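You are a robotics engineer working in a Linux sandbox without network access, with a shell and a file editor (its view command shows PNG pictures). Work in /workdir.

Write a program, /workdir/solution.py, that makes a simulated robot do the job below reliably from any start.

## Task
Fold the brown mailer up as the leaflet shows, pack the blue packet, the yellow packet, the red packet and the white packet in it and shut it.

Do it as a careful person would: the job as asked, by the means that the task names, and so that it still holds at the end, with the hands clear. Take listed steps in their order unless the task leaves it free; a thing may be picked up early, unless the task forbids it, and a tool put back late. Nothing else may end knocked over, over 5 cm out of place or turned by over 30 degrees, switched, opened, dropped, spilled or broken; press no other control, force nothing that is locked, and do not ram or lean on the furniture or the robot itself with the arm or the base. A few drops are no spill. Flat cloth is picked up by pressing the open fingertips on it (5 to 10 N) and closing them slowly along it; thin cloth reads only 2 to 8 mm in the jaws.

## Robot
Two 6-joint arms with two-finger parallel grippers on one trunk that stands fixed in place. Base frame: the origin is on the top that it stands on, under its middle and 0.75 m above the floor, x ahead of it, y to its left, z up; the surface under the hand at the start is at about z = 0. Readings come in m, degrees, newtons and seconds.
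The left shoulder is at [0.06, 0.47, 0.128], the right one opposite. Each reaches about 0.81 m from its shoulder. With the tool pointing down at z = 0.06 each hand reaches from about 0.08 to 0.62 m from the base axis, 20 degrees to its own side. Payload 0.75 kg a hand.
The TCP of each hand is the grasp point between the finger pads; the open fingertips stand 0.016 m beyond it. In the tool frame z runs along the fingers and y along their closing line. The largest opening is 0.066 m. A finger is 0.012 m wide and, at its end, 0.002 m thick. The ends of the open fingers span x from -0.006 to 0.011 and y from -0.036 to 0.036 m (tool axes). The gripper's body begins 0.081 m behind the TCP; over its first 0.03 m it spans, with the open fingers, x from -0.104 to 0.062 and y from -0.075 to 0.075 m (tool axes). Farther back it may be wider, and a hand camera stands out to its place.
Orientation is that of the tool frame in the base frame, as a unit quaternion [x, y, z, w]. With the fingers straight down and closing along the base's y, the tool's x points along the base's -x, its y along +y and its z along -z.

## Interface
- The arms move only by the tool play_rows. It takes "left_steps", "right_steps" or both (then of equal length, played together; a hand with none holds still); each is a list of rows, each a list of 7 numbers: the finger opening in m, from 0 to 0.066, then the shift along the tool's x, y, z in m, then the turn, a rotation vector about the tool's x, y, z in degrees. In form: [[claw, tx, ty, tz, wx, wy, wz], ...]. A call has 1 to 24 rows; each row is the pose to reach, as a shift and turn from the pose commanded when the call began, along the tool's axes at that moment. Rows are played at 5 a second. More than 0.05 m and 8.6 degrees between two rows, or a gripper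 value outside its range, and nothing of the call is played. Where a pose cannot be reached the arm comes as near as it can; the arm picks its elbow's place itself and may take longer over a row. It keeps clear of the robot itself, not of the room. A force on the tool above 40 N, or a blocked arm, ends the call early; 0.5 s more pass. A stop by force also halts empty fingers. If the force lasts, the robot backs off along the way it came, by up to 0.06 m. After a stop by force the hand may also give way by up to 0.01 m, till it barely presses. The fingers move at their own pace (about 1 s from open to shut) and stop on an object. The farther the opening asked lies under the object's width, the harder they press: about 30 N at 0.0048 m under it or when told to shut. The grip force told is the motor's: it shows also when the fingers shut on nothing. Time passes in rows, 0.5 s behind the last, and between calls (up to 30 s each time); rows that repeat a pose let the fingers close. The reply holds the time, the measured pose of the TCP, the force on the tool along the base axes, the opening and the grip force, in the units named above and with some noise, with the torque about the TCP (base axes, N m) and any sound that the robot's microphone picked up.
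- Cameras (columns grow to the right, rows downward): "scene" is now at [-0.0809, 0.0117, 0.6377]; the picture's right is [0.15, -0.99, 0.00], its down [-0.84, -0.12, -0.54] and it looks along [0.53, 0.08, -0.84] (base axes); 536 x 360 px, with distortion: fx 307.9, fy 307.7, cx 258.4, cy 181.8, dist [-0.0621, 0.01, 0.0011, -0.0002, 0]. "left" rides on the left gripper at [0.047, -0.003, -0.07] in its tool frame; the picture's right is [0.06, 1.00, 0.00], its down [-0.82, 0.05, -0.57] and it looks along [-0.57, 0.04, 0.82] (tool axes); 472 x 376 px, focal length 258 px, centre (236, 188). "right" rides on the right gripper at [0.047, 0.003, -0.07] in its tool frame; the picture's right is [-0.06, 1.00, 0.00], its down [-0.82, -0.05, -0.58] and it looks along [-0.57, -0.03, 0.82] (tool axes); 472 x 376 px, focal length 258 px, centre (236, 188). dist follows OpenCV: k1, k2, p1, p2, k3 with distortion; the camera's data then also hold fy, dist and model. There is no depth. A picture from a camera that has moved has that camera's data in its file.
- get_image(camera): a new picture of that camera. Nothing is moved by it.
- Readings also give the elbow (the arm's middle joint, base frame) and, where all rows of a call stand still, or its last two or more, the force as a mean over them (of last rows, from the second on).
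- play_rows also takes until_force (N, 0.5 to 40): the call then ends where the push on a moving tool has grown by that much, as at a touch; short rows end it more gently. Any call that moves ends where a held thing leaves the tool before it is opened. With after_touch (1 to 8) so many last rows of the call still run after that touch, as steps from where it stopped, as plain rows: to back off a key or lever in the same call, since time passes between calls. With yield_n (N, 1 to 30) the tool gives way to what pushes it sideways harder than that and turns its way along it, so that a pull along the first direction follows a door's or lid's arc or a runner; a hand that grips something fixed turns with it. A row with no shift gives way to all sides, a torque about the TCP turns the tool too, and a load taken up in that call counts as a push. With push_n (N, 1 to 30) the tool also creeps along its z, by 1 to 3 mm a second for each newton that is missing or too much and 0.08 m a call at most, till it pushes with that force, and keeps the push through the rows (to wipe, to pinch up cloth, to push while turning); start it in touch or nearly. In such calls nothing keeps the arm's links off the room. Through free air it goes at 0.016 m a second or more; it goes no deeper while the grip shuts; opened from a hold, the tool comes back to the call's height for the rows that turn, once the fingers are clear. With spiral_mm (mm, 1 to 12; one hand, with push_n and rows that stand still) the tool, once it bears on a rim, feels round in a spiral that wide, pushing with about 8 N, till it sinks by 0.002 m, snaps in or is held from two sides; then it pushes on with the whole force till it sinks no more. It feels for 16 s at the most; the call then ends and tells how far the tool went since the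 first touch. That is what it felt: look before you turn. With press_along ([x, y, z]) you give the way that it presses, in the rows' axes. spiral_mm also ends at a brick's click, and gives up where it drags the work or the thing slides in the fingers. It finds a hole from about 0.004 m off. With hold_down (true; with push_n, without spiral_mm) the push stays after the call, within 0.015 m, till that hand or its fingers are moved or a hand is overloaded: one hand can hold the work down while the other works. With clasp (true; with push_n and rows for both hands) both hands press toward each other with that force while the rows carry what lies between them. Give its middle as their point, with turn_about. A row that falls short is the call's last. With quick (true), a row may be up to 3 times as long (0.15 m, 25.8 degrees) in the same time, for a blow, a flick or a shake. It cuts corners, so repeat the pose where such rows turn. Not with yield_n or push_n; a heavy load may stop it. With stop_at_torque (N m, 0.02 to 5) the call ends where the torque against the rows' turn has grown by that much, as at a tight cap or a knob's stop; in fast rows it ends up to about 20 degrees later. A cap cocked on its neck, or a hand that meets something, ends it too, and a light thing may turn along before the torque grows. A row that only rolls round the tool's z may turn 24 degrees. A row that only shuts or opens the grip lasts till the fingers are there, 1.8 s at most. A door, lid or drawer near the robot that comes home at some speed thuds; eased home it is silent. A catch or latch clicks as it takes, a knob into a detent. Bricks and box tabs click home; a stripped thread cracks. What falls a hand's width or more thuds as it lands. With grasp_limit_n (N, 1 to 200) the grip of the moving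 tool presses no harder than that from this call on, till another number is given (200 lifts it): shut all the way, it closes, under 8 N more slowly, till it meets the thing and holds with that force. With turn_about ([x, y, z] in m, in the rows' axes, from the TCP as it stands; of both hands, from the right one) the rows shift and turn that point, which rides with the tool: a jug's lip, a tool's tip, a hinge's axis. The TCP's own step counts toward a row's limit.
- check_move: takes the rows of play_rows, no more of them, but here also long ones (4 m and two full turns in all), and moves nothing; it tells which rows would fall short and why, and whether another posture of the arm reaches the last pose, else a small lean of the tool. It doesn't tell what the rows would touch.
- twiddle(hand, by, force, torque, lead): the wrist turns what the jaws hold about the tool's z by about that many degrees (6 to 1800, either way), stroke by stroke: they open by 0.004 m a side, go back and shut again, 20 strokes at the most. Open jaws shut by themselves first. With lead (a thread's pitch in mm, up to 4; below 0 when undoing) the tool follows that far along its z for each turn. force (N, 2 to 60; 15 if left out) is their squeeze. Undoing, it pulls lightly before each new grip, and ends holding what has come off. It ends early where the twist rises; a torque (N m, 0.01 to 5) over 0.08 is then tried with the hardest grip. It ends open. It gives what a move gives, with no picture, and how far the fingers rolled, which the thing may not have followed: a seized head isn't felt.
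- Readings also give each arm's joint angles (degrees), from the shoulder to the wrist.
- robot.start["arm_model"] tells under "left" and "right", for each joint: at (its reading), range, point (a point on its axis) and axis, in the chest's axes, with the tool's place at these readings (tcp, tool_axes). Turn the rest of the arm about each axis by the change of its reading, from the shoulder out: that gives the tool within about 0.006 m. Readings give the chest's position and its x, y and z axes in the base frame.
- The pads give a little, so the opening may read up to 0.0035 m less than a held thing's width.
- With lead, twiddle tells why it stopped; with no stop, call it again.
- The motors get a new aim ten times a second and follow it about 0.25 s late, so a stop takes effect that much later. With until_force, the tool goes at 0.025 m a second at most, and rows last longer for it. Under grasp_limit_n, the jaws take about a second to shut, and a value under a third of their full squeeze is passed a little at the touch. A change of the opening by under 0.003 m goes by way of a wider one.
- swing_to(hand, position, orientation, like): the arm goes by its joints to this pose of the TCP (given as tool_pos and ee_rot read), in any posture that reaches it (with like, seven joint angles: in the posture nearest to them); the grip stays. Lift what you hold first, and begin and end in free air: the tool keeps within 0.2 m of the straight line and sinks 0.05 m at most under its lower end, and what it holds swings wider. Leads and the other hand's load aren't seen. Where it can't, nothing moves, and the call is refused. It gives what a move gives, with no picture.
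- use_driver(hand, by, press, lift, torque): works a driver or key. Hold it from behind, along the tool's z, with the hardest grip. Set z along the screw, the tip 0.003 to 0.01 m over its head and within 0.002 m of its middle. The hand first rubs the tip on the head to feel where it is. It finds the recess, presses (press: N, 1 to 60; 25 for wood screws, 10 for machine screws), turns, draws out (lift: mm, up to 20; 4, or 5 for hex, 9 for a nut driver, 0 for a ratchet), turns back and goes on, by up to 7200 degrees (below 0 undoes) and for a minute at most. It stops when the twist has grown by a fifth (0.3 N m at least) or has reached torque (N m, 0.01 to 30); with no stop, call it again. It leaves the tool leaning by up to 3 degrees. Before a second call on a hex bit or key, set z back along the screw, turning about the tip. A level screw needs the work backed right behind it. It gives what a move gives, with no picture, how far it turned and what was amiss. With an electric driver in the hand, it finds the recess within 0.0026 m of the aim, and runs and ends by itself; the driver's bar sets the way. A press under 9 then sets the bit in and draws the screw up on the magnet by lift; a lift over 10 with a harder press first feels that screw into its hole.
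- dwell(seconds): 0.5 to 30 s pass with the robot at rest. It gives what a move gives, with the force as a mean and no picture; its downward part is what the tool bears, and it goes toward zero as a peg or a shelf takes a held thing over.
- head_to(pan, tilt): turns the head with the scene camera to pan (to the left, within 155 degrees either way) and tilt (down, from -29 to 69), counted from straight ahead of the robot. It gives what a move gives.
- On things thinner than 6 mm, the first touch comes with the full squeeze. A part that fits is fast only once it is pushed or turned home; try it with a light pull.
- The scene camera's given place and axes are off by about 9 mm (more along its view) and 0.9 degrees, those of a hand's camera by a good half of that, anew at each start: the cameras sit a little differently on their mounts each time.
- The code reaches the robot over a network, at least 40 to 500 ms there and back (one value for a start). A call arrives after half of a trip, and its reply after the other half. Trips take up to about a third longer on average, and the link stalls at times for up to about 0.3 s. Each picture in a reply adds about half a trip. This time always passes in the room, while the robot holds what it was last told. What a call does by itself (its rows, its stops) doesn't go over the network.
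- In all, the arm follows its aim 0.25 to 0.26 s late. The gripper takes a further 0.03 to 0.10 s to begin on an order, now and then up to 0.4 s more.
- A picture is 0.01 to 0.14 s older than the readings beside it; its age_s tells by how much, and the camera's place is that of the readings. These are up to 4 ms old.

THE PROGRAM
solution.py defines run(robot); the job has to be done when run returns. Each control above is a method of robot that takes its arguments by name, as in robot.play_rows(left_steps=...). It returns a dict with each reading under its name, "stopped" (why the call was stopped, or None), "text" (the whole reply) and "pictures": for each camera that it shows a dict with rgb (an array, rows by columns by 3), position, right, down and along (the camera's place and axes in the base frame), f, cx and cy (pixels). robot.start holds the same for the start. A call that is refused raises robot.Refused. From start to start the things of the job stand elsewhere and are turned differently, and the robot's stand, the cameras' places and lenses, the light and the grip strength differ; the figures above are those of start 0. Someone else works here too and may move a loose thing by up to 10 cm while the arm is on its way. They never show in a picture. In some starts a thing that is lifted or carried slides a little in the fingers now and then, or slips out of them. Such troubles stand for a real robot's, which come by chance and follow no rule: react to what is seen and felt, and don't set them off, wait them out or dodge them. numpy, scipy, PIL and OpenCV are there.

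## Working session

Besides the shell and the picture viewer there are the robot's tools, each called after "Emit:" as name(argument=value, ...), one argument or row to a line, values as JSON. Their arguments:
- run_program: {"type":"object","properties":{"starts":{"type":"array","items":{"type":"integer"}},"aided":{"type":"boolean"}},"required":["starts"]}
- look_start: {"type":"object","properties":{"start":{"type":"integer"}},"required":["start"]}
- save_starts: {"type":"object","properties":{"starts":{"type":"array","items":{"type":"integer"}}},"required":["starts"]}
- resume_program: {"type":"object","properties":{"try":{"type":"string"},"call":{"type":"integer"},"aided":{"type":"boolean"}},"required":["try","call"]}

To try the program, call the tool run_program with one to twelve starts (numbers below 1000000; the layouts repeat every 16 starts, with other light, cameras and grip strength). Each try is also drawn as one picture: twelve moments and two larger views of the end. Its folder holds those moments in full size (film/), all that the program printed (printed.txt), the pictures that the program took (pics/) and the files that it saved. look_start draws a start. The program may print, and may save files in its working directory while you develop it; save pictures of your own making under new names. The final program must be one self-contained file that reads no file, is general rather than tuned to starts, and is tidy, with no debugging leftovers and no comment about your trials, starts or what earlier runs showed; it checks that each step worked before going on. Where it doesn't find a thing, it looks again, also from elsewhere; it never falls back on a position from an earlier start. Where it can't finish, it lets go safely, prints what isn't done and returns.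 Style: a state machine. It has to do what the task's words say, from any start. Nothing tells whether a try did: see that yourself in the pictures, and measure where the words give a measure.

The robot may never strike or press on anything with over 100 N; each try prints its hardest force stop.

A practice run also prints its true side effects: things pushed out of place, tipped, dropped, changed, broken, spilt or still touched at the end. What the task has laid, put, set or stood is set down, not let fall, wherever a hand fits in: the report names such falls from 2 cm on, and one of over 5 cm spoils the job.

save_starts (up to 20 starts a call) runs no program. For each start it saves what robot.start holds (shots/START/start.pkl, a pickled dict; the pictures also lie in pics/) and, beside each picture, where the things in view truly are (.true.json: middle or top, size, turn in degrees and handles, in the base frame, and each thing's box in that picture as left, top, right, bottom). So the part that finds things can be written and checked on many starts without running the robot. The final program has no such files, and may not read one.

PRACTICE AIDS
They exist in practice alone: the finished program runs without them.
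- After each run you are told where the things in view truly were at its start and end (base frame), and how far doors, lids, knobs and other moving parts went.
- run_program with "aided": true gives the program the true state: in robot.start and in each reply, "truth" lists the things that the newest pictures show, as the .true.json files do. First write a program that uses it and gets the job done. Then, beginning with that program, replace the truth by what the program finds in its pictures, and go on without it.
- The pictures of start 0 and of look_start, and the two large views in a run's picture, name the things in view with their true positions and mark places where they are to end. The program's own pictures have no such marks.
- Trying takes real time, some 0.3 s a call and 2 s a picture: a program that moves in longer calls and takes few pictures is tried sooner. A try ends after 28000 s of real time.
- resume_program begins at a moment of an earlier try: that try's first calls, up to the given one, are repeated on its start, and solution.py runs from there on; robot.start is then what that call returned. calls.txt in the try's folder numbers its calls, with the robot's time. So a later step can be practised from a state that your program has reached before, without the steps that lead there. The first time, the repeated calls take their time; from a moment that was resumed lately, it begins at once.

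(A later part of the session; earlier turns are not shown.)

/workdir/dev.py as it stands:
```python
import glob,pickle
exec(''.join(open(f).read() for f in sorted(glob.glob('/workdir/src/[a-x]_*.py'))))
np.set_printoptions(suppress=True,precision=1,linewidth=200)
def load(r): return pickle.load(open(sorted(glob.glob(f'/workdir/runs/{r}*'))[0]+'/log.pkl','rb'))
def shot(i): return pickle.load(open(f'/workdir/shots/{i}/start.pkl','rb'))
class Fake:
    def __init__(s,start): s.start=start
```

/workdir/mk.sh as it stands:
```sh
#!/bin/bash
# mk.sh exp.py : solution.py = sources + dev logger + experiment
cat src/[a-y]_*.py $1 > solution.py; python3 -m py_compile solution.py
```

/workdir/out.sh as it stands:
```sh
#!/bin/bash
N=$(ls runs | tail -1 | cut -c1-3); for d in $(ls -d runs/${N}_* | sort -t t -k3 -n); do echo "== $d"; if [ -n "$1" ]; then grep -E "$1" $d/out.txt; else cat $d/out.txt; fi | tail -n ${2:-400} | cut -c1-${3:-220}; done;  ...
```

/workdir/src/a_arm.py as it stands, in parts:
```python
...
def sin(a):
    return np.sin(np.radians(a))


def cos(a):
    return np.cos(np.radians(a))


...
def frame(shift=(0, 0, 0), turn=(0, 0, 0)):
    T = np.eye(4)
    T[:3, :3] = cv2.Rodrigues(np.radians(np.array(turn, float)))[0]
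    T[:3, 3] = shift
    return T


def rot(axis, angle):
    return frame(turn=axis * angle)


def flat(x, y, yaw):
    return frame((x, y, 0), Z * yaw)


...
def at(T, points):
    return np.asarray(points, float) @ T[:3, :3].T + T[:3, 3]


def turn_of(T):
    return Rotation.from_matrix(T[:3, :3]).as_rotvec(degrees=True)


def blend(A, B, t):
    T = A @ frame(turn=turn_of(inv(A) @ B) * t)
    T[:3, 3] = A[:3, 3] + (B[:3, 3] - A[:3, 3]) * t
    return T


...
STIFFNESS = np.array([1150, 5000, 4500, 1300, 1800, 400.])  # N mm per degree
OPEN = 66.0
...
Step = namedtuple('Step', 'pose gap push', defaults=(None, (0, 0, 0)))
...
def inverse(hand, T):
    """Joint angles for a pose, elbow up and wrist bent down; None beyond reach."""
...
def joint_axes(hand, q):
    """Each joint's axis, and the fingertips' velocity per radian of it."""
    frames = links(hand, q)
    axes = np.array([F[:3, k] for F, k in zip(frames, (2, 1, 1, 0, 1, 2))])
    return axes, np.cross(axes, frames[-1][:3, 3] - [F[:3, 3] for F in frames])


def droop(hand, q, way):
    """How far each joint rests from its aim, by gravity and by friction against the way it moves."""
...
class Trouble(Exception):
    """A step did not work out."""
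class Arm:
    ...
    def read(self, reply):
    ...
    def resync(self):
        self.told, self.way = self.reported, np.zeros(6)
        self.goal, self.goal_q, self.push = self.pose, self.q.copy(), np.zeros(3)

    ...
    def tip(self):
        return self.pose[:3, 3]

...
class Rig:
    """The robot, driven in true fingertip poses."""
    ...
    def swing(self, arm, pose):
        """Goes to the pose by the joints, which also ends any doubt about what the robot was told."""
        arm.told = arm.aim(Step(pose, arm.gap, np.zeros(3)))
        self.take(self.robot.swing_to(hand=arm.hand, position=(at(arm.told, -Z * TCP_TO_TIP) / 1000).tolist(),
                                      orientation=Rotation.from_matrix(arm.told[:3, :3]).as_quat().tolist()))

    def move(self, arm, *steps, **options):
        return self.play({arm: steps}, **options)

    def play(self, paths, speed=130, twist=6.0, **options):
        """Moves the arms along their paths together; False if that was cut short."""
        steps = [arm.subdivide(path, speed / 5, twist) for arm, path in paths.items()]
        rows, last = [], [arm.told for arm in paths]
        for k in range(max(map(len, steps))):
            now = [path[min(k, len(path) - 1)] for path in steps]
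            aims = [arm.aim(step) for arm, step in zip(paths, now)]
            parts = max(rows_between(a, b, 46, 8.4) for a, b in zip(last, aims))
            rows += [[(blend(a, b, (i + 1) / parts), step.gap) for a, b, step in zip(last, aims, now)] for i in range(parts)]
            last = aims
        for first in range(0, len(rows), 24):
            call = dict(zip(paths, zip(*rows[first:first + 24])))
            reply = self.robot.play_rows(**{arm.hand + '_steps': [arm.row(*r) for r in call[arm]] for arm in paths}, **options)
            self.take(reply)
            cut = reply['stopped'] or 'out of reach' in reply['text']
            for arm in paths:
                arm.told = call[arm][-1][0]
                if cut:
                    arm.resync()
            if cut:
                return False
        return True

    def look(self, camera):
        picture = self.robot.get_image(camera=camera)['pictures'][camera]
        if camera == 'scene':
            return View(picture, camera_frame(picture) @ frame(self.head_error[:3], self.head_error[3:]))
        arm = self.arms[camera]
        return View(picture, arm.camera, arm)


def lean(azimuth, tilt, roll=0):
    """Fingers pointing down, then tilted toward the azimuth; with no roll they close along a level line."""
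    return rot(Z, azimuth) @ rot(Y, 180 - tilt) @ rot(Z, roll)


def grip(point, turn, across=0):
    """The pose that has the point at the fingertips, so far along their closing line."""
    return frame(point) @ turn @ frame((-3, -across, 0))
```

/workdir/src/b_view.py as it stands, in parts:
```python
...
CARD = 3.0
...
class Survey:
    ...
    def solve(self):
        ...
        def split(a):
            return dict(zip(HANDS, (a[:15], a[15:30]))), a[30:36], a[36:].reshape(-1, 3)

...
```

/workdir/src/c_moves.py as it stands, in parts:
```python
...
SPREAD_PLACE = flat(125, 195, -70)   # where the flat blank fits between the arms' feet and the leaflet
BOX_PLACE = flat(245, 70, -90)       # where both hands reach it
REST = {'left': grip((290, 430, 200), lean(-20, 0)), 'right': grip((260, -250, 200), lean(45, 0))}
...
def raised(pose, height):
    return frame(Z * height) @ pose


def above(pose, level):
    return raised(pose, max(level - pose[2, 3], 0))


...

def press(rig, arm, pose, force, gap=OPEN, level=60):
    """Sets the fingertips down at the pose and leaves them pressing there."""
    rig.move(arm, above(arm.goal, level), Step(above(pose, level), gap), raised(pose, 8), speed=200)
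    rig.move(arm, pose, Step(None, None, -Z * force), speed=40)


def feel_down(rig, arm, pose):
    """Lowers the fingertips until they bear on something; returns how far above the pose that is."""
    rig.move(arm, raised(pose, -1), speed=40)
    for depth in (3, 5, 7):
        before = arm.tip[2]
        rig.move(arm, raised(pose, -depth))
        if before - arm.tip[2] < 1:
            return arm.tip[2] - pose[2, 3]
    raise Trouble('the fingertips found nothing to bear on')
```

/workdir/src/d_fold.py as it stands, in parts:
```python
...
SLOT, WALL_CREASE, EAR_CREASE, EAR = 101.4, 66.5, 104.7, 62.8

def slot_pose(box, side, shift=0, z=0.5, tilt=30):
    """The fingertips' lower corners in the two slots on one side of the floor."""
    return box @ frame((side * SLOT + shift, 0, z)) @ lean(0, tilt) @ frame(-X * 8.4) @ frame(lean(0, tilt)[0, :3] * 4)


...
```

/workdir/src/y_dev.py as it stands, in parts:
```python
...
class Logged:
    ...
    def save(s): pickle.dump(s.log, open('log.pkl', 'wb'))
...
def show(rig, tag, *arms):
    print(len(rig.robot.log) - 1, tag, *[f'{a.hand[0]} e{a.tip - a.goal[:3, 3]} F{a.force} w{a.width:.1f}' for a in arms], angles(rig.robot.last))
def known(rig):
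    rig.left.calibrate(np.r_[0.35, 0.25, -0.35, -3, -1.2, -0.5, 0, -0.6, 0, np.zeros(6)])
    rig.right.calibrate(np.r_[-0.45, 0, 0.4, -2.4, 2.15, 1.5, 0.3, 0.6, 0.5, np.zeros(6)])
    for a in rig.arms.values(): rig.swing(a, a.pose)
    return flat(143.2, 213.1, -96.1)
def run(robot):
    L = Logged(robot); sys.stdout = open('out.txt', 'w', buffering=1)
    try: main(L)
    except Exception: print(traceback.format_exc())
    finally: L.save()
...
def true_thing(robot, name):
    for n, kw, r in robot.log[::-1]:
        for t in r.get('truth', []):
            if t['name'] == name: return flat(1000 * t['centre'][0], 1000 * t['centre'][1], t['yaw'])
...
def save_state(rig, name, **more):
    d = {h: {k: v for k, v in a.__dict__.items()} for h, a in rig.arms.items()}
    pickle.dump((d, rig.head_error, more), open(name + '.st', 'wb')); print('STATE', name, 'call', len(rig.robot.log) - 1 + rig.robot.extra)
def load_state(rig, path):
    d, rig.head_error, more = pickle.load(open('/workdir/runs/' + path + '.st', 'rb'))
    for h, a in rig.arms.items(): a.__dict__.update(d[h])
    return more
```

View /workdir/v/m.png

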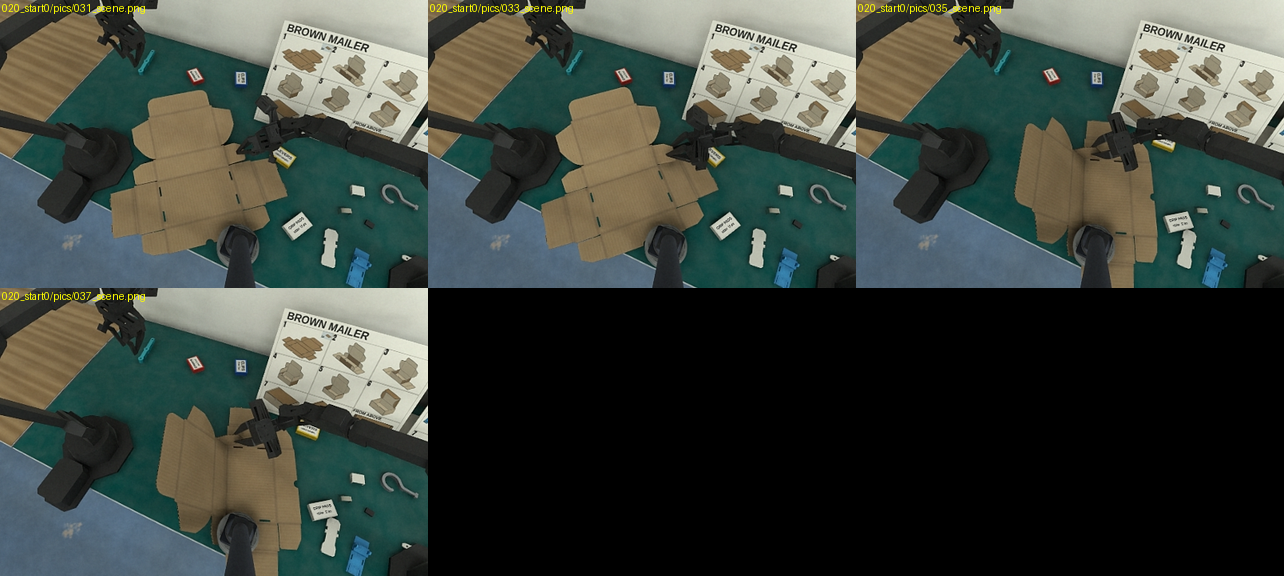

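```bash
cd /workdir
for r in 012_start16 013_start16 014_start16; do echo == $r; tail -n 14 runs/$r/out.txt | cut -c1-200; done; cat ex/e3.py
```

```text
== 012_start16
tilt 5 pre 10 h 0.3: touch u-151.0 z-0.8 a0.0 | up u-131.1 z10.3 a1.3 -> 1.3 F[ 0.4 -0.4 -8.4] M142,218,2/-96/0
tilt 5 pre 10 h 1.3: touch u-150.7 z0.2 a1.3 | up u-130.3 z10.5 a0.7 -> 0.7 F[ 0.4  0.3 -7.6] M142,218,2/-96/0
tilt 5 pre 15 h -1.5: touch u-150.9 z-3.3 a0.4 | up u-149.8 z8.1 a12.5 -> 13.9 F[ 1.8 15.3 -7.7] M142,218,2/-96/0
tilt 5 pre 15 h 0.3: touch u-150.7 z-2.0 a0.0 | up u-149.7 z8.4 a11.1 -> 11.9 F[ 1.4 16.3 -6.7] M142,218,2/-96/0
tilt 5 pre 15 h 1.3: touch u-120.9 z2.1 a-0.0 | up u-121.2 z10.4 a-0.0 -> -0.0 F[ 0.8  0.4 -7.3] M142,218,2/-96/0
tilt 45 pre 5 h -1.5: touch u-142.8 z0.1 a-0.0 | up u-140.6 z9.6 a-0.0 -> -0.0 F[ 0.2 -0.6 -8.1] M142,218,2/-96/0
tilt 45 pre 5 h 0.3: touch u-142.2 z2.0 a-0.0 | up u-141.3 z10.0 a-0.0 -> -0.0 F[-0.6 -0.1 -7.8] M142,218,2/-96/0
tilt 45 pre 5 h 1.3: touch u-142.9 z2.6 a-0.0 | up u-140.8 z9.6 a-0.0 -> -0.0 F[ 0.9 -0.4 -7.9] M142,218,2/-96/0
tilt 45 pre 10 h -1.5: touch u-134.1 z0.5 a-0.0 | up u-132.5 z10.1 a-0.0 -> -0.0 F[-0.1  0.4 -8.2] M142,218,2/-96/0
tilt 45 pre 10 h 0.3: touch u-134.1 z1.5 a-0.0 | up u-132.3 z9.5 a-0.0 -> -0.0 F[-0.7  0.  -7.9] M142,218,2/-96/0
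tilt 45 pre 10 h 1.3: touch u-134.4 z3.5 a-0.0 | up u-132.4 z9.9 a-0.0 -> -0.0 F[ 0.3  1.  -7.7] M142,218,2/-96/0
tilt 45 pre 15 h -1.5: touch u-124.1 z1.1 a-0.0 | up u-124.1 z10.8 a-0.0 -> -0.0 F[-0.7  0.4 -8.4] M142,218,2/-96/0
tilt 45 pre 15 h 0.3: touch u-125.5 z3.3 a-0.0 | up u-124.6 z10.5 a-0.0 -> -0.0 F[-0.6 -0.4 -7.4] M142,218,2/-96/0
tilt 45 pre 15 h 1.3: touch u-124.7 z4.1 a-0.0 | up u-124.6 z10.6 a-0.0 -> -0.0 F[-1.1 -0.3 -7.9] M142,218,2/-96/0
== 013_start16
6 push l e[ 0.2 -0.8  1.2] F[-5.5 17.1  7.8] w66.1 M141,218,2/-96/0
7 a10 l e[-0.1 -0.1 -0.9] F[ 1.1 14.3 -8.7] w66.0 M142,218,2/-96/0 llw=9.4
8 a20 l e[-0.5 -0.6 -1. ] F[ 1.6 13.  -6.2] w66.0 M142,218,2/-96/0 llw=19.9
9 a30 l e[-0.4 -0.4 -1.3] F[ 1.5 13.1 -3.8] w66.0 M142,218,2/-96/0 llw=29.9
10 a40 l e[-11.4 -19.5  -1.6] F[-2.8  1.7 -5. ] w66.0 M142,218,2/-96/0 llw=11.8
11 a50 l e[-11.4 -14.4  -4.7] F[ 0.3  0.9 -8.3] w66.0 M142,218,2/-96/0 llw=11.8
13 off M142,218,2/-96/0 llw=11.8
14 under l e[ 1.4  9.1 -2.2] F[-10.9   9.4   1. ] w66.0 M142,218,2/-96/0 llw=11.4
70 [-0.2  3.3 -6.9] [68.3, 41.8] 41.1
90 [-6.   6.2  1.2] [83.3, 43.8] 43.0
120 [-7.6  7.   2.5] [115.8, 58.3] 58.2
150 [-5.9  6.5  2.5] [146.7, 75.3] 75.3
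170 [ 3.4 -0.8  5.6] [167.5, 86.8] 86.8
30 dwell M142,217,2/-96/0 llw=86.7
== 014_start16
3 hold r e[ 0.3 -0.1  0.6] F[ 2.4  4.2 13.3] w0.0 M142,217,2/-96/0 llw=86.7
4 in M142,217,2/-96/0 llw=86.7
80 [ 8.4 -5.6 -2.1] [80.7] 80.4
70 [10.4 -7.  -1.8] [72.2] 72.2
55 [ 9.7 -5.8 -1.5] [58.5] 67.4
40 [ 1.9 -0.8  5.2] [42.4] 67.2
20 [ 2.4 -1.9  4.3] [23.1] 53.9
0 [ 1.3 -1.2  5.4] [3.0] 33.7
def main(robot):
    rig = Rig(robot); B = known(rig); L, R = rig.left, rig.right
    rig.move(R, Step(None, 0, (0, 0, -18))); show(rig, 'hold', R)
    G = lean(-96.1, 0, -90)
    P = lambda x, z: grip(at(B, (x, 211, z)), G)
    A = lambda a, r=45, o=4: P(-96.8 - r * cos(a) + o * sin(a), 1.5 + r * sin(a) + o * cos(a))
    rig.move(L, frame(Z * 70) @ L.pose, Step(P(-70, 90), 0), P(-70, 45)); show(rig, 'in')
    for a in (80, 70, 55, 40, 20, 0):
        rig.move(L, *[A(b) for b in list(range(110, a, -10)) + [a]]); o = [ang(robot, 'left lid wing')]; F = L.force
        rig.move(L, *[A(b) for b in range(a, 111, 10)]); print(a, F, o, ang(robot, 'left lid wing'))
```

```bash
cd /workdir
python3 - <<'E'
s=open('src/c_moves.py').read()
s=s[:s.index('def press')]+'''def feel_down(rig, arm, pose):
    """Lowers the fingertips until they bear on something; returns how far above the pose that is."""
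    rig.move(arm, raised(pose, 1), speed=40)
    for depth in range(1, 11, 2):
        before = arm.tip[2]
        if arm.force[2] < 14:
            rig.move(arm, raised(pose, -depth))
        if before - arm.tip[2] < 1:
            return arm.tip[2] - pose[2, 3]
    raise Trouble('the fingertips found nothing to bear on')


def hover(rig, arm, pose, gap, level):
    """Goes up to the level, across, and down to just above the pose."""
    rig.move(arm, above(arm.goal, level), Step(above(pose, level), gap), raised(pose, 9), speed=220, twist=8)


def press(rig, arm, pose, level=60, force=27):
    """Sets the open fingertips down at the pose and leaves them pressing there."""
    hover(rig, arm, pose, OPEN, level)
    feel_down(rig, arm, pose)
    for _ in range(5):
        if arm.force[2] > force - 3:
            return
        rig.move(arm, Step(None, None, arm.push - Z * min(force - arm.force[2], 12) * 0.8))
'''
open('src/c_moves.py','w').write(s)
s=open('src/d_fold.py').read()
s=s[:s.index('def pry')]+'''class Crease:
    """A crease at table level and the finger that works it from outside; the frame's x points the way it folds."""

    def __init__(self, hinge, length, roll):
        self.hinge, self.length, self.roll = hinge, length, roll

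    def pad(self, x, z, tilt=9, gap=OPEN, push=0):
        pose = self.hinge @ grip((x, 0, z), lean(0, tilt, self.roll), -np.sign(self.roll) * gap / 2)
        return Step(pose, gap, self.hinge[:3, 0] * push)

    def arc(self, angle, radius, *more):
        c, s, half = cos(angle), sin(angle), CARD / 2
        return self.pad(-radius * c - half * s, half + radius * s - half * c, *more)


def pry(rig, arm, crease, level=60):
    """Presses a pad against a flat panel's edge, lifts it ajar by friction and puts the fingertip under it."""
    edge = -crease.length
    hover(rig, arm, crease.pad(edge - 7, 0).pose, OPEN, level)
    crease.hinge = raised(crease.hinge, feel_down(rig, arm, crease.pad(edge - 7, 0).pose))
    print('level', crease.hinge[2, 3])
    rig.move(arm, crease.pad(edge - 7, -0.5), crease.pad(edge, -0.5, push=12), speed=20)
    show(rig, 'pushed', arm)
    rig.move(arm, crease.pad(edge + 2, 17, push=12), speed=30)
    show(rig, 'pried', arm)
    rig.move(arm, crease.pad(edge - 6, 19), crease.pad(edge - 7, 3), crease.pad(edge + 10, 3), speed=50)
    show(rig, 'under', arm)


def wall_frame(end, angle):
    return frame((0, end * WALL_CREASE, CARD / 2), Z * (90 - 90 * end)) @ rot(X, angle)


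def lift_back_wall(rig, box):
    holder, arm, v = rig.left, rig.right, WALL_CREASE + 32
    press(rig, holder, box @ grip((-30, v, CARD), lean(-90, 0)))
    show(rig, 'hold', holder)
    ear = Crease(box @ flat(EAR_CREASE, v, 180), EAR, 90)
    pry(rig, arm, ear)
    rig.move(arm, ear.pad(-40, 8, 20, 40), ear.pad(-25, 10, 40, 0))
    show(rig, 'opened', arm)
    press(rig, holder, box @ grip((10, -45, CARD), lean(45, 25, 45)))
    show(rig, 'hold', holder)
    save_state(rig, 'opened', B=box)

    def rod(angle, u, pitch, azimuth, push=0, radius=52):
        point = at(raised(wall_frame(1, angle), ear.hinge[2, 3]), (u, radius, 1))
        return Step(box @ grip(point, lean(180 + azimuth, 90 - pitch, 90)), 0, -box[:3, 0] * push)

    for path in ([rod(0, 118, 43, 0), rod(0, 107, 43, 0, 6)], [rod(15, 106, 36, 0, 6), rod(30, 105, 28, 0, 6)],
                 [rod(45, 100, 23, 5, 4), rod(60, 94, 20, 15, 2)], [rod(75, 92, 20, 25), rod(90, 92, 20, 30), rod(105, 92, 20, 30), rod(118, 92, 22, 30)]):
        rig.move(arm, *path, speed=60)
        show(rig, 'rod', arm); rig.look('scene')
    rig.move(arm, rod(90, 92, 20, 30), rod(60, 94, 20, 15), rod(45, 100, 23, 5), rod(45, 185, 23, 5))
'''
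open('src/d_fold.py','w').write(s)
E
cat > ex/e7.py <<'E'
def main(robot):
    rig = Rig(robot); L, R = rig.left, rig.right; B = load_state(rig, '020_start0/spread')['B']
    lift_back_wall(rig, B); show(rig, 'done'); save_state(rig, 'lifted', B=B)
E
./mk.sh ex/e7.py; sed -n 9,14p runs/020_start0/calls.txt | cut -c1-100
```

```text
9 18.8 s play_rows
10 21.6 s play_rows
11 23.8 s play_rows
12 26.2 s play_rows
13 27.8 s play_rows
14 30.9 s play_rows
```

Emit:
resume_program(
  try="020_start0",
  call=11,
  aided=true,
)

```text
start 0: the program ran to its end; ended at 58 s after 28 calls; force stops 1, the hardest at 40 N; side effects: sample box front is still touched; picture: runs/021_start0/film.png
truly, at the start (base frame, m): brown mailer middle [0.141, 0.218, 0.002], turned -96.0 degrees; blue packet middle [0.536, 0.188, 0.008], turned -158.0 degrees; brown mailer inside top [0.145, 0.217, 0.003], turned -96.0 degrees; yellow packet middle [0.277, -0.032, 0.008], turned -87.0 degrees; red packet middle [0.482, 0.345, 0.008], turned 49.0 degrees; white packet middle [0.112, -0.126, 0.008], turned -33.0 degrees; leaflet middle [0.494, -0.56, 0.133], turned -90.0 degrees; large grey hook middle [0.301, -0.376, 0.005], turned -10.0 degrees; brown mailer left back ear middle [0.251, 0.342, 0.002], turned to 0.0 degrees (shut 90.0, open 0.0); brown mailer left lid wing middle [0.348, 0.319, 0.002], turned to 0.0 degrees (shut 90.0, open 0.0); brown mailer left wall top middle [0.158, 0.392, 0.002], turned to 0.0 degrees (shut 90.0, open 0.0); brown mailer left outer wall middle [0.155, 0.357, 0.002], turned to 0.0 degrees (shut 90.0, open 0.0); brown mailer left inner wall middle [0.162, 0.426, 0.002], turned to 0.0 degrees (shut 90.0, open 0.0); white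 neck cover middle [0.275, -0.26, 0.007], turned -78.0 degrees; brown mailer back wall middle [0.239, 0.208, 0.002], turned to -0.0 degrees (shut 90.0, open 0.0); brown mailer lid middle [0.335, 0.199, 0.002], turned to -0.0 degrees (shut 90.0, open 0.0)
truly, at the end (base frame, m): brown mailer middle [0.125, 0.198, 0.002], turned -70.0 degrees; blue packet middle [0.536, 0.188, 0.008], turned -158.0 degrees; yellow packet middle [0.283, -0.032, 0.008], turned -95.0 degrees; red packet middle [0.482, 0.345, 0.008], turned 49.0 degrees; white packet middle [0.112, -0.126, 0.008], turned -33.0 degrees; brown mailer front wall middle [0.033, 0.164, 0.002], turned to 0.0 degrees (shut 90.0, open 0.0); brown mailer right back ear middle [0.262, 0.104, 0.002], turned to 0.0 degrees (shut 90.0, open 0.0); brown mailer right inner wall middle [0.196, 0.001, 0.002], turned to 0.0 degrees (shut 90.0, open 0.0); brown mailer right wall top middle [0.185, 0.033, 0.002], turned to 0.0 degrees (shut 90.0, open 0.0); brown mailer right lid wing middle [0.35, 0.152, 0.002], turned to 0.1 degrees (shut 90.0, open 0.0); brown mailer right outer wall middle [0.173, 0.066, 0.002], turned to 0.1 degrees (shut 90.0, open 0.0); brown mailer right front ear middle [0.08, 0.038, 0.002], turned to 0.3 degrees (shut 90.0, open 0.0); brown mailer back wall middle [0.217, 0.231, 0.002], turned to -0.0 degrees (shut 90.0, open 0.0); brown mailer left front ear middle [-0.012, 0.291, 0.002], turned to 0.0 degrees (shut 90.0, open 0.0); brown mailer left outer wall middle [0.077, 0.329, 0.002], turned to 0.0 degrees (shut 90.0, open 0.0); brown mailer left back ear middle [0.17, 0.358, 0.002], turned to 0.1 degrees (shut 90.0, open 0.0)
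truly, parts that move: brown mailer left back ear turns from 90 (shut) to 0 (open) degrees: 0 at the start, 0 to 0.1 on the way, 0.1 at the end; brown mailer left lid wing turns from 90 (shut) to 0 (open) degrees: 0 at the start, 0 to 0.1 on the way, 0.1 at the end; brown mailer left wall top turns from 90 (shut) to 0 (open) degrees: 0 at the start, 0 to 0 on the way, 0 at the end; brown mailer left outer wall turns from 90 (shut) to 0 (open) degrees: 0 at the start, 0 to 0 on the way, 0 at the end; brown mailer left inner wall turns from 90 (shut) to 0 (open) degrees: 0 at the start, 0 to 0 on the way, 0 at the end; brown mailer back wall turns from 90 (shut) to 0 (open) degrees: -0 at the start, -0 to -0 on the way, -0 at the end; brown mailer lid turns from 90 (shut) to 0 (open) degrees: -0 at the start, -0 to 0.1 on the way, 0 at the end; brown mailer right outer wall turns from 90 (shut) to 0 (open) degrees: 0 at the start, 0 to 0.6 on the way, 0.1 at the end
```

```bash
cd /workdir && ./out.sh; cat > crop.py <<'E'
import sys,glob
from PIL import Image,ImageDraw
# crop.py x0 y0 x1 y1 scale cols [skip] [run] : crops of the newest run's scene pictures
a=sys.argv[1:]; b=[int(x) for x in a[:4]]; sc=float(a[4]); cols=int(a[5]); skip=int(a[6]) if len(a)>6 else 0
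r=sorted(glob.glob('runs/'+(a[7] if len(a)>7 else '')+'*'))[-1]; fs=sorted(glob.glob(r+'/pics/*_scene.png'))[skip:]
W,H=int((b[2]-b[0])*sc),int((b[3]-b[1])*sc); o=Image.new('RGB',(W*min(cols,len(fs)),H*((len(fs)+cols-1)//cols)))
for k,f in enumerate(fs):
    i=Image.open(f).convert('RGB').crop(b).resize((W,H),Image.LANCZOS).point(lambda v:int(255*(v/255)**.75)); ImageDraw.Draw(i).text((2,2),f[-13:-10],fill=(255,255,0)); o.paste(i,(k%cols*W,k//cols*H))
o.save('v/m.png')
E
python3 crop.py 130 70 430 320 1 4 -4
```

```text
== runs/021_start0
5 hold l e[-0.2  0.8  2.1] F[-4.7  3.7 28.1] w65.9 M124,196,2/-71/0
level 1.5993012250793965
STOP 9 stopped in row 3 (right hand): the force on the tool passed its limit at 40 N (the readings are from after the stop); the commanded pose is now the measured one
9 pushed r e[0. 0. 0.] F[-1.6 -2.6  1.4] w65.9 M125,196,2/-70/0
10 pried r e[-43.2  22.9  23. ] F[ 2.1  5.5 -5.3] w65.9 M125,198,2/-70/0
11 under r e[-0.9  3.3 13.3] F[ -8.5 -23.2  -1.3] w65.9 M125,198,2/-70/0
12 opened r e[ 1.6  3.1 14.5] F[ 8.8 16.2 -5.2] w0.0 M125,198,2/-70/0
15 hold l e[ 1.4 -3.9  9.9] F[-1.9  6.9 26.1] w63.6 M125,198,2/-70/0
STATE opened call 19
16 rod r e[-25.6  12.9  18.3] F[ -8.4 -14.1   1.9] w0.0 M125,198,2/-70/0
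18 rod r e[-22.9  11.6  18.5] F[ 8.2 15.6 -7.5] w0.0 M125,198,2/-70/0
20 rod r e[-6.9  4.3 14.3] F[ -8.9 -12.7   3.4] w0.0 M125,198,2/-70/0
22 rod r e[-1.4  2.8 16.8] F[11.9 17.6 -6.3] w0.0 M125,198,2/-70/0
24 done M125,198,2/-70/0
STATE lifted call 28
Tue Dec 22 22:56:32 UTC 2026
```

View /workdir/v/m.png

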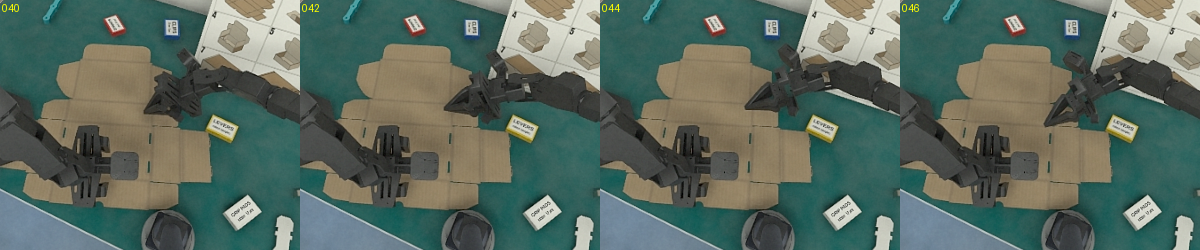

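```bash
cd /workdir && cat >> plan.py <<'E'
def felt(hand,pose,d):
    q=inverse(hand,pose); ax,J=joint_axes(hand,q); J=np.c_[J,ax]
    w=np.sign(np.linalg.solve(J.T,np.r_[d,0,0,0])); tau=(droop(hand,q,0*w)-droop(hand,q,w))*STIFFNESS
    C=(J[:,:3].T/STIFFNESS)@J[:,:3]*np.pi/180
    return f'q2 {q[2]:.0f} fr {np.linalg.solve(J,tau)[:3]} k {d@np.linalg.solve(C,d):.1f}/{1/(d@C@d):.1f}'
E
python3 - <<'E'
exec(open('/workdir/plan.py').read())
l=load('021')
for k in (8,9,10): print(k,l[k][2]['right_tool_pos'],l[k][2]['right_force'],l[k][2]['right_joint angles'],[t for t in l[k][2]['text'].split('\n') if ':' not in t[:22] ][:3])
B=flat(125,195,-70)
for t,s in [(9,0),(9,20),(9,35),(15,30)]:
    P=B@flat(167.5,98,180)@grip((0,0,0),rot(X,-s)@lean(0,t,90),-33)
    print(t,s,felt('right',P,-B[:3,0]),'|',felt('right',P,Z))
B=flat(250,30,-90)
for h,side in (('left',-1),('right',1)):
    P=B@flat(side*239,0,90+90*side)@grip((0,0,0),lean(0,9,-90*side),33*side); print(h,felt(h,P,-side*B[:3,0]),'|',felt(h,P,Z))
P=B@flat(-60,-129,90)@grip((0,0,0),lean(0,9,-90),33); print(felt('left',P,X),'|',felt('left',P,Z))
E
```

```text
8 [0.2572, 0.1059, 0.0264] [3.4, 9.4, 11.4] [68.3, 54.2, 0.0, 42.3, 8.8, 74.4, 46.1] ["right joints allow a turn about the tool's z of: [130.0, -220.0]"]
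9 [0.2601, 0.1081, 0.0257] [-1.6, -2.6, 1.4] [68.3, 56.5, 0.0, 37.8, 8.3, 77.5, 47.5] ["right joints allow a turn about the tool's z of: [120.0, -220.0]", 'stopped in row 3 (right hand): the force on the tool passed its limit at 40 N (the readings are from after the stop); the commanded pose is now the measured one']
10 [0.2111, 0.1342, 0.067] [2.1, 5.5, -5.3] [72.9, 53.8, 0.0, 35.9, 9.7, 77.4, 47.2] ["right joints allow a turn about the tool's z of: [120.0, -220.0]"]
9 0 q2 37 fr [26.3 66.6  2.8] k 1.3/0.3 | q2 37 fr [-2.1 -5.5  8.8] k 0.8/0.6
9 20 q2 64 fr [ 9.4 34.9 -3.5] k 1.4/0.3 | q2 64 fr [-0.4 -3.2  9.9] k 1.0/0.5
9 35 q2 76 fr [ 5.5 29.7 -5.7] k 1.6/0.3 | q2 76 fr [-0.2 -2.4 10.9] k 1.1/0.5
15 30 q2 79 fr [ 7.1 28.2 -5.3] k 1.7/0.3 | q2 79 fr [-0.7 -2.3 11. ] k 1.1/0.5
left q2 134 fr [ 10.  -12.1  -4.6] k 1.4/0.8 | q2 134 fr [-2.   0.8 12.6] k 3.8/1.9
right q2 125 fr [ 9.2 14.2 -4.7] k 1.4/0.7 | q2 125 fr [-0.9 -1.5 11.9] k 2.8/1.5
q2 111 fr [  3.6 -17.3  -6.9] k 0.5/0.4 | q2 111 fr [-0.6  1.4 11. ] k 2.1/1.3
```

```bash
cd /workdir
python3 - <<'E'
s=open('src/a_arm.py').read()
s=s.replace('''            cut = reply['stopped'] or 'out of reach' in reply['text']
            for arm in paths:
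                arm.told = call[arm][-1][0]
                if cut:
                    arm.resync()
            if cut:
                return False
        return True
''','''            for arm in paths:
                arm.told = call[arm][-1][0]
            if reply['stopped'] or 'out of reach' in reply['text']:
                for arm in paths:
                    arm.resync()
                raise Trouble(reply['stopped'] or 'a pose was out of reach')
''').replace('"""Moves the arms along their paths together; False if that was cut short."""','"""Moves the arms along their paths together."""')
open('src/a_arm.py','w').write(s)
s=open('src/d_fold.py').read()
a=s.index('def slot_pose'); b=s.index('class Crease'); c=s.index('def lift_back_wall')
s=s[:a]+'''def crease_moment(angle, length):
    """N mm that a fresh crease puts up against being folded that far."""
    return 0.0167 * length * (min(angle, 15.5 + 0.447 * angle) + 9.7)


class FloorGrip:
    """A hand that pinches the floor between the two slots on one side of it."""

    def __init__(self, rig, arm, box, side):
        self.rig, self.arm, self.box = rig, arm, box
        self.hold = frame((side * SLOT - 4, 0, CARD)) @ lean(0, 30) @ frame(-X * 8.4)
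        hover(rig, arm, box @ self.hold, OPEN, 70)
        self.hold = raised(self.hold, feel_down(rig, arm, box @ self.hold))
        rig.move(arm, Step(box @ flat(18, 0, 0) @ self.hold, None, 5 * box[:3, 0] - 8 * Z), speed=30)
        rig.move(arm, Step(None, None, -8 * Z), *[Step(None, 38, -8 * Z)] * 4)
        self.hold = frame((side * SLOT + 4, 0, 0)) @ lean(0, 30) @ frame(-X * 8.4)
        self.hold[2, 3] = arm.tip[2]
        self.box = box @ flat(10, 0, 0)
        show(rig, 'pinch', arm)

    def slide(self, goal):
        self.rig.move(self.arm, *[raised(blend(self.box, goal, t) @ self.hold, 2) for t in np.linspace(0, 1, 6)], speed=80, twist=3)
        self.box = goal
        show(self.rig, 'slid', self.arm)

    def lift(self, height):
        return Step(raised(self.box @ self.hold, height))

    def bear(self, force=14):
        return Step(self.box @ self.hold, None, -Z * force)

    def release(self):
        self.rig.move(self.arm, self.lift(0), Step(None, 54), Step(None), Step(None), self.lift(40))


'''+s[b:c]+'''def rod(box, angle, u=88, loaded=True, radius=52):
    """The shut right fingers behind the back wall, coming from its right."""
    wall = box @ wall_frame(1, angle)
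    point = at(wall, (u, radius, -3.5))
    point[2] = max(point[2], 5)
    pitch = np.interp(point[2], (5, 50), (42, 21))
    turn = box[:3, :3] @ lean(180 + np.interp(angle, (30, 80, 120, 160), (0, 28, 28, 0)), 90 - pitch, 90)[:3, :3]
    return Step(grip(point, frame(turn=turn_of(turn))), 0, wall[:3, 2] * crease_moment(angle, 208) / radius * loaded)


def open_back_wall(rig, floor):
    holder, arm, box = rig.left, rig.right, floor.box
    outside = rod(box, 0, 185, False)
    rig.play({holder: [floor.lift(30)], arm: [Step(raised(outside.pose, 60), 0), outside]}, speed=200, twist=8)
    show(rig, 'lifted', holder, arm); rig.look('scene')
    rig.move(arm, rod(box, 0, 92, False), speed=80)
    show(rig, 'under', holder, arm); rig.look('scene')
    rig.play({holder: [floor.lift(0), floor.bear()], arm: [rod(box, 15)]}, speed=50)
    show(rig, 'down', holder, arm); rig.look('scene')
    rig.move(arm, *[rod(box, a) for a in (30, 45, 60, 75)], speed=60)
    show(rig, 'rod', holder, arm); rig.look('scene')
    rig.move(arm, *[rod(box, a, loaded=False) for a in (60, 45, 30, 15)], outside, raised(outside.pose, 60))
    show(rig, 'free', holder, arm); rig.look('scene')
'''
open('src/d_fold.py','w').write(s)
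E
cat > ex/e7.py <<'E'
def main(robot):
    rig = Rig(robot); B = known(rig); L, R = rig.left, rig.right
    rig.swing(R, REST['right']); robot.head_to(pan=25, tilt=60)
    f = FloorGrip(rig, L, B, 1); f.slide(SPREAD_PLACE); open_back_wall(rig, f); f.release(); B = SPREAD_PLACE
    press(rig, L, B @ grip((10, -40, CARD), lean(90, 20))); show(rig, 'hold', L); save_state(rig, 'hold', B=B)
    rig.move(R, rod(B, 10, 185, False), rod(B, 10, 92, False), *[rod(B, a) for a in range(30, 121, 15)], speed=70); show(rig, 'rod', R); rig.look('scene')
    rig.move(R, *[rod(B, a, loaded=False) for a in range(105, 44, -15)], rod(B, 45, 190, False), REST['right']); show(rig, 'free')
    rig.move(L, Step(None))
    f = FloorGrip(rig, L, true_thing(robot, 'brown mailer'), 1); f.slide(blend(B, BOX_PLACE, .5) @ flat(0, 20, 0)); f.slide(BOX_PLACE); rig.look('scene'); save_state(rig, 'there', hold=f.hold)
E
./mk.sh ex/e7.py
```

```text
(no output)
```

Emit:
run_program(
  starts=[0],
  aided=true,
)

```text
start 0: the program ran to its end; ended at 22 s after 13 calls; force stops 0; side effects: none; picture: runs/022_start0/film.png
truly, at the start (base frame, m): brown mailer middle [0.141, 0.218, 0.002], turned -96.0 degrees; blue packet middle [0.536, 0.188, 0.008], turned -158.0 degrees; brown mailer inside top [0.145, 0.217, 0.003], turned -96.0 degrees; yellow packet middle [0.277, -0.032, 0.008], turned -87.0 degrees; red packet middle [0.482, 0.345, 0.008], turned 49.0 degrees; white packet middle [0.112, -0.126, 0.008], turned -33.0 degrees; leaflet middle [0.494, -0.56, 0.133], turned -90.0 degrees; large grey hook middle [0.301, -0.376, 0.005], turned -10.0 degrees; brown mailer left back ear middle [0.251, 0.342, 0.002], turned to 0.0 degrees (shut 90.0, open 0.0);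 brown mailer left lid wing middle [0.348, 0.319, 0.002], turned to 0.0 degrees (shut 90.0, open 0.0); brown mailer left wall top middle [0.158, 0.392, 0.002], turned to 0.0 degrees (shut 90.0, open 0.0); brown mailer left outer wall middle [0.155, 0.357, 0.002], turned to 0.0 degrees (shut 90.0, open 0.0); brown mailer left inner wall middle [0.162, 0.426, 0.002], turned to 0.0 degrees (shut 90.0, open 0.0); white neck cover middle [0.275, -0.26, 0.007], turned -78.0 degrees; brown mailer back wall middle [0.239, 0.208, 0.002], turned to -0.0 degrees (shut 90.0, open 0.0); brown mailer lid middle [0.335, 0.199, 0.002], turned to -0.0 degrees (shut 90.0, open 0.0)
truly, at the end (base frame, m): brown mailer middle [0.098, 0.227, 0.002], turned -63.0 degrees; blue packet middle [0.536, 0.188, 0.008], turned -158.0 degrees; brown mailer inside top [0.102, 0.229, 0.003], turned -63.0 degrees; yellow packet middle [0.281, -0.031, 0.008], turned -93.0 degrees; red packet middle [0.482, 0.345, 0.008], turned 49.0 degrees; white packet middle [0.112, -0.126, 0.008], turned -33.0 degrees; brown mailer right outer wall middle [0.162, 0.102, 0.002], turned to -0.0 degrees (shut 90.0, open 0.0); brown mailer right back ear middle [0.246, 0.151, 0.002], turned to 1.2 degrees (shut 90.0, open 0.0); brown mailer right wall top middle [0.178, 0.071, 0.002], turned to 0.0 degrees (shut 90.0, open 0.0); brown mailer right inner wall middle [0.194, 0.041, 0.002], turned to 0.0 degrees (shut 90.0, open 0.0); brown mailer right lid wing middle [0.328, 0.209, 0.002], turned to 0.0 degrees (shut 90.0, open 0.0); brown mailer right front ear middle [0.074, 0.063, 0.002], turned to 0.0 degrees (shut 90.0, open 0.0); brown mailer front wall middle [0.011, 0.182, 0.002], turned to 0.3 degrees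 (shut 90.0, open 0.0); brown mailer back wall middle [0.186, 0.272, 0.002], turned to -0.2 degrees (shut 90.0, open 0.0); brown mailer lid middle [0.271, 0.316, 0.002], turned to 0.1 degrees (shut 90.0, open 0.0); brown mailer tuck flap middle [0.354, 0.358, 0.002], turned to -0.0 degrees (shut 90.0, open 0.0)
truly, parts that move: brown mailer left back ear turns from 90 (shut) to 0 (open) degrees: 0 at the start, 0 to 0 on the way, 0 at the end; brown mailer left lid wing turns from 90 (shut) to 0 (open) degrees: 0 at the start, 0 to 0 on the way, 0 at the end; brown mailer left wall top turns from 90 (shut) to 0 (open) degrees: 0 at the start, 0 to 0 on the way, 0 at the end; brown mailer left outer wall turns from 90 (shut) to 0 (open) degrees: 0 at the start, 0 to 1.1 on the way, 1.1 at the end; brown mailer left inner wall turns from 90 (shut) to 0 (open) degrees: 0 at the start, 0 to 0 on the way, 0 at the end; brown mailer back wall turns from 90 (shut) to 0 (open) degrees: -0 at the start, -0.7 to 0.3 on the way, -0.2 at the end; brown mailer lid turns from 90 (shut) to 0 (open) degrees: -0 at the start, -0 to 0.1 on the way, 0.1 at the end; brown mailer right outer wall turns from 90 (shut) to 0 (open) degrees: 0 at the start, 0 to 0.5 on the way, -0 at the end
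```

```bash
cd /workdir && ./out.sh; python3 crop.py 130 70 430 320 1 4 1
```

```text
== runs/022_start0
9 pinch l e[ 4.2  0.9 -2.1] F[ 0.4  8.9 10.7] w41.8 M141,204,2/-94/0
10 slid l e[-1.4  0.4 -2.3] F[-1.3  8.3  0.9] w41.1 M124,196,2/-71/0
11 lifted l e[-1.1  1.  -0.2] F[ 1.6 -0.7 -8.1] w41.1 r e[-3.7  4.8  3.1] F[-2.2 -2.3  8.5] w0.0 M125,196,22/-70/5 bw=-0.7 low=1.1
STOP 13 stopped in row 6 (left hand): the held thing left the tool; the commanded pose is now the measured one
Traceback (most recent call last):
  File "solution.py", line 701, in run
    try: main(L)
         ~~~~^^^
  File "solution.py", line 722, in main
    f = FloorGrip(rig, L, B, 1); f.slide(SPREAD_PLACE); open_back_wall(rig, f); f.release(); B = SPREAD_PLACE
                                                        ~~~~~~~~~~~~~~^^^^^^^^
  File "solution.py", line 660, in open_back_wall
    rig.move(arm, rod(box, 0, 92, False), speed=80)
    ~~~~~~~~^^^^^^^^^^^^^^^^^^^^^^^^^^^^^^^^^^^^^^^
  File "solution.py", line 248, in move
    return self.play({arm: steps}, **options)
           ~~~~~~~~~^^^^^^^^^^^^^^^^^^^^^^^^^
  File "solution.py", line 269, in play
    raise Trouble(reply['stopped'] or 'a pose was out of reach')
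<run_path>.Trouble: stopped in row 6 (left hand): the held thing left the tool; the commanded pose is now the measured one

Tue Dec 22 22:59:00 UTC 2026
```

View /workdir/v/m.png

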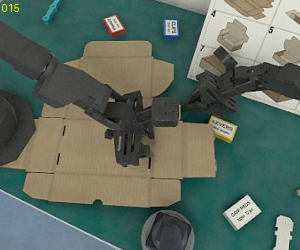

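```bash
cd /workdir && python3 - <<'E'
s=open('src/d_fold.py').read()
s=s.replace('''arm: [Step(raised(outside.pose, 60), 0), outside]}, speed=200, twist=8)
    show(rig, 'lifted', holder, arm); rig.look('scene')
    rig.move(arm, rod(box, 0, 92, False), speed=80)
''','''arm: [Step(raised(outside.pose, 70), 0), raised(outside.pose, 15)]}, speed=200, twist=8)
    rig.move(arm, *[raised(rod(box, 0, u).pose, z) for u, z in ((160, 15), (153, 25), (140, 58), (92, 0))], speed=80)
''')
open('src/d_fold.py','w').write(s)
s=open('src/y_dev.py').read()
s=s.replace("except Exception: print(traceback.format_exc())","except Exception as e: print('EXC', repr(e), [(f.name, f.lineno) for f in traceback.extract_tb(e.__traceback__)][1:])")
open('src/y_dev.py','w').write(s)
E
./mk.sh ex/e7.py
```

```text
(no output)
```

Emit:
run_program(
  starts=[0],
  aided=true,
)

```text
start 0: the program ran to its end; ended at 23 s after 12 calls; force stops 0; side effects: none; picture: runs/023_start0/film.png
truly, at the start (base frame, m): brown mailer middle [0.141, 0.218, 0.002], turned -96.0 degrees; blue packet middle [0.536, 0.188, 0.008], turned -158.0 degrees; brown mailer inside top [0.145, 0.217, 0.003], turned -96.0 degrees; yellow packet middle [0.277, -0.032, 0.008], turned -87.0 degrees; red packet middle [0.482, 0.345, 0.008], turned 49.0 degrees; white packet middle [0.112, -0.126, 0.008], turned -33.0 degrees; leaflet middle [0.494, -0.56, 0.133], turned -90.0 degrees; large grey hook middle [0.301, -0.376, 0.005], turned -10.0 degrees; brown mailer left back ear middle [0.251, 0.342, 0.002], turned to 0.0 degrees (shut 90.0, open 0.0); brown mailer left lid wing middle [0.348, 0.319, 0.002], turned to 0.0 degrees (shut 90.0, open 0.0); brown mailer left wall top middle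 [0.158, 0.392, 0.002], turned to 0.0 degrees (shut 90.0, open 0.0); brown mailer left outer wall middle [0.155, 0.357, 0.002], turned to 0.0 degrees (shut 90.0, open 0.0); brown mailer left inner wall middle [0.162, 0.426, 0.002], turned to 0.0 degrees (shut 90.0, open 0.0); white neck cover middle [0.275, -0.26, 0.007], turned -78.0 degrees; brown mailer back wall middle [0.239, 0.208, 0.002], turned to -0.0 degrees (shut 90.0, open 0.0); brown mailer lid middle [0.335, 0.199, 0.002], turned to -0.0 degrees (shut 90.0, open 0.0)
truly, at the end (base frame, m): brown mailer middle [0.117, 0.195, 0.002], turned -69.0 degrees; blue packet middle [0.536, 0.188, 0.008], turned -158.0 degrees; brown mailer inside top [0.121, 0.197, 0.003], turned -69.0 degrees; yellow packet middle [0.282, -0.032, 0.008], turned -94.0 degrees; red packet middle [0.482, 0.345, 0.008], turned 49.0 degrees; white packet middle [0.112, -0.126, 0.008], turned -33.0 degrees; brown mailer right outer wall middle [0.168, 0.065, 0.002], turned to 0.5 degrees (shut 90.0, open 0.0); brown mailer right back ear middle [0.256, 0.104, 0.004], turned to 4.6 degrees (shut 90.0, open 0.0); brown mailer right wall top middle [0.18, 0.032, 0.002], turned to -0.4 degrees (shut 90.0, open 0.0); brown mailer right lid wing middle [0.344, 0.153, 0.002], turned to 0.0 degrees (shut 90.0, open 0.0); brown mailer right inner wall middle [0.193, 0.0, 0.002], turned to -0.3 degrees (shut 90.0, open 0.0); brown mailer right front ear middle [0.076, 0.035, 0.002], turned to 0.0 degrees (shut 90.0, open 0.0); brown mailer back wall middle [0.209, 0.231, 0.002], turned to -0.2 degrees (shut 90.0, open 0.0); brown mailer front wall middle [0.026, 0.16, 0.002], turned to 0.4 degrees (shut 90.0, open 0.0); brown mailer lid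 middle [0.299, 0.265, 0.002], turned to 0.1 degrees (shut 90.0, open 0.0); brown mailer tuck flap middle [0.385, 0.299, 0.002], turned to 0.1 degrees (shut 90.0, open 0.0)
truly, parts that move: brown mailer left back ear turns from 90 (shut) to 0 (open) degrees: 0 at the start, 0 to 0 on the way, 0 at the end; brown mailer left lid wing turns from 90 (shut) to 0 (open) degrees: 0 at the start, 0 to 0 on the way, 0 at the end; brown mailer left wall top turns from 90 (shut) to 0 (open) degrees: 0 at the start, 0 to 0 on the way, 0 at the end; brown mailer left outer wall turns from 90 (shut) to 0 (open) degrees: 0 at the start, 0 to 0.8 on the way, 0.8 at the end; brown mailer left inner wall turns from 90 (shut) to 0 (open) degrees: 0 at the start, 0 to 0 on the way, 0 at the end; brown mailer back wall turns from 90 (shut) to 0 (open) degrees: -0 at the start, -0.8 to 0.1 on the way, -0.2 at the end; brown mailer lid turns from 90 (shut) to 0 (open) degrees: -0 at the start, -0 to 0.1 on the way, 0.1 at the end; brown mailer right outer wall turns from 90 (shut) to 0 (open) degrees: 0 at the start, 0 to 0.6 on the way, 0.5 at the end
```

```bash
cd /workdir && ./out.sh; python3 crop.py 130 70 430 320 1 4 1
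```

```text
== runs/023_start0
9 pinch l e[ 5.   1.2 -2.2] F[ 1.   9.1 10.7] w42.2 M142,205,2/-94/0 row=0.6
10 slid l e[-1.1  0.3 -2.4] F[-1.3  9.1  3.7] w41.1 M125,196,2/-71/0
STOP 12 stopped in row 9 (left hand): the held thing left the tool; the commanded pose is now the measured one
EXC Trouble('stopped in row 9 (left hand): the held thing left the tool; the commanded pose is now the measured one') [('main', 721), ('open_back_wall', 659), ('move', 248), ('play', 269)]
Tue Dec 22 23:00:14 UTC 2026Traceback (most recent call last):
    fh = fp.fileno()
         ^^^^^^^^^
AttributeError: '_idat' object has no attribute 'fileno'

During handling of the above exception, another exception occurred:

Traceback (most recent call last):
  File "/workdir/crop.py", line 9, in <module>
    o.save('v/m.png')
    ~~~~~~^^^^^^^^^^^
ValueError: cannot write empty image
```

View /workdir/v/m.png

```bash
cd /workdir && tail -n 4 runs/022_start0/calls.txt runs/023_start0/calls.txt; python3 - <<'E'
s=open('/workdir/src/d_fold.py').read()
a=s.index("    outside = rod(box, 0, 185, False)"); b=s.index("    show(rig, 'down'")
s=s[:a]+'''    outside, wait = rod(box, 0, 178, False), Step(None)

    def under(u, z=0):
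        return raised(rod(box, 0, u).pose, z)

    hover(rig, arm, outside.pose, 0, 60)
    rig.play({holder: [floor.lift(18), wait, wait, wait, floor.lift(0), floor.bear()], arm: [under(176), wait, under(160), under(155), under(150, 10), under(138, 35)]})
    show(rig, 'ear', holder, arm)
    rig.play({holder: [floor.lift(28), wait, wait, wait, floor.lift(14), floor.lift(0), floor.bear()], arm: [under(125, 22), under(108, 6), under(92), wait, wait, rod(box, 15)]})
'''+s[b:]
open('/workdir/src/d_fold.py','w').write(s)
E
./mk.sh ex/e7.py
```

```text
==> runs/022_start0/calls.txt <==
10 17.2 s play_rows
11 19.9 s play_rows
12 20.0 s get_image
13 21.7 s play_rows

==> runs/023_start0/calls.txt <==
9 15.3 s play_rows
10 18.1 s play_rows
11 21.0 s play_rows
12 23.2 s play_rows
```

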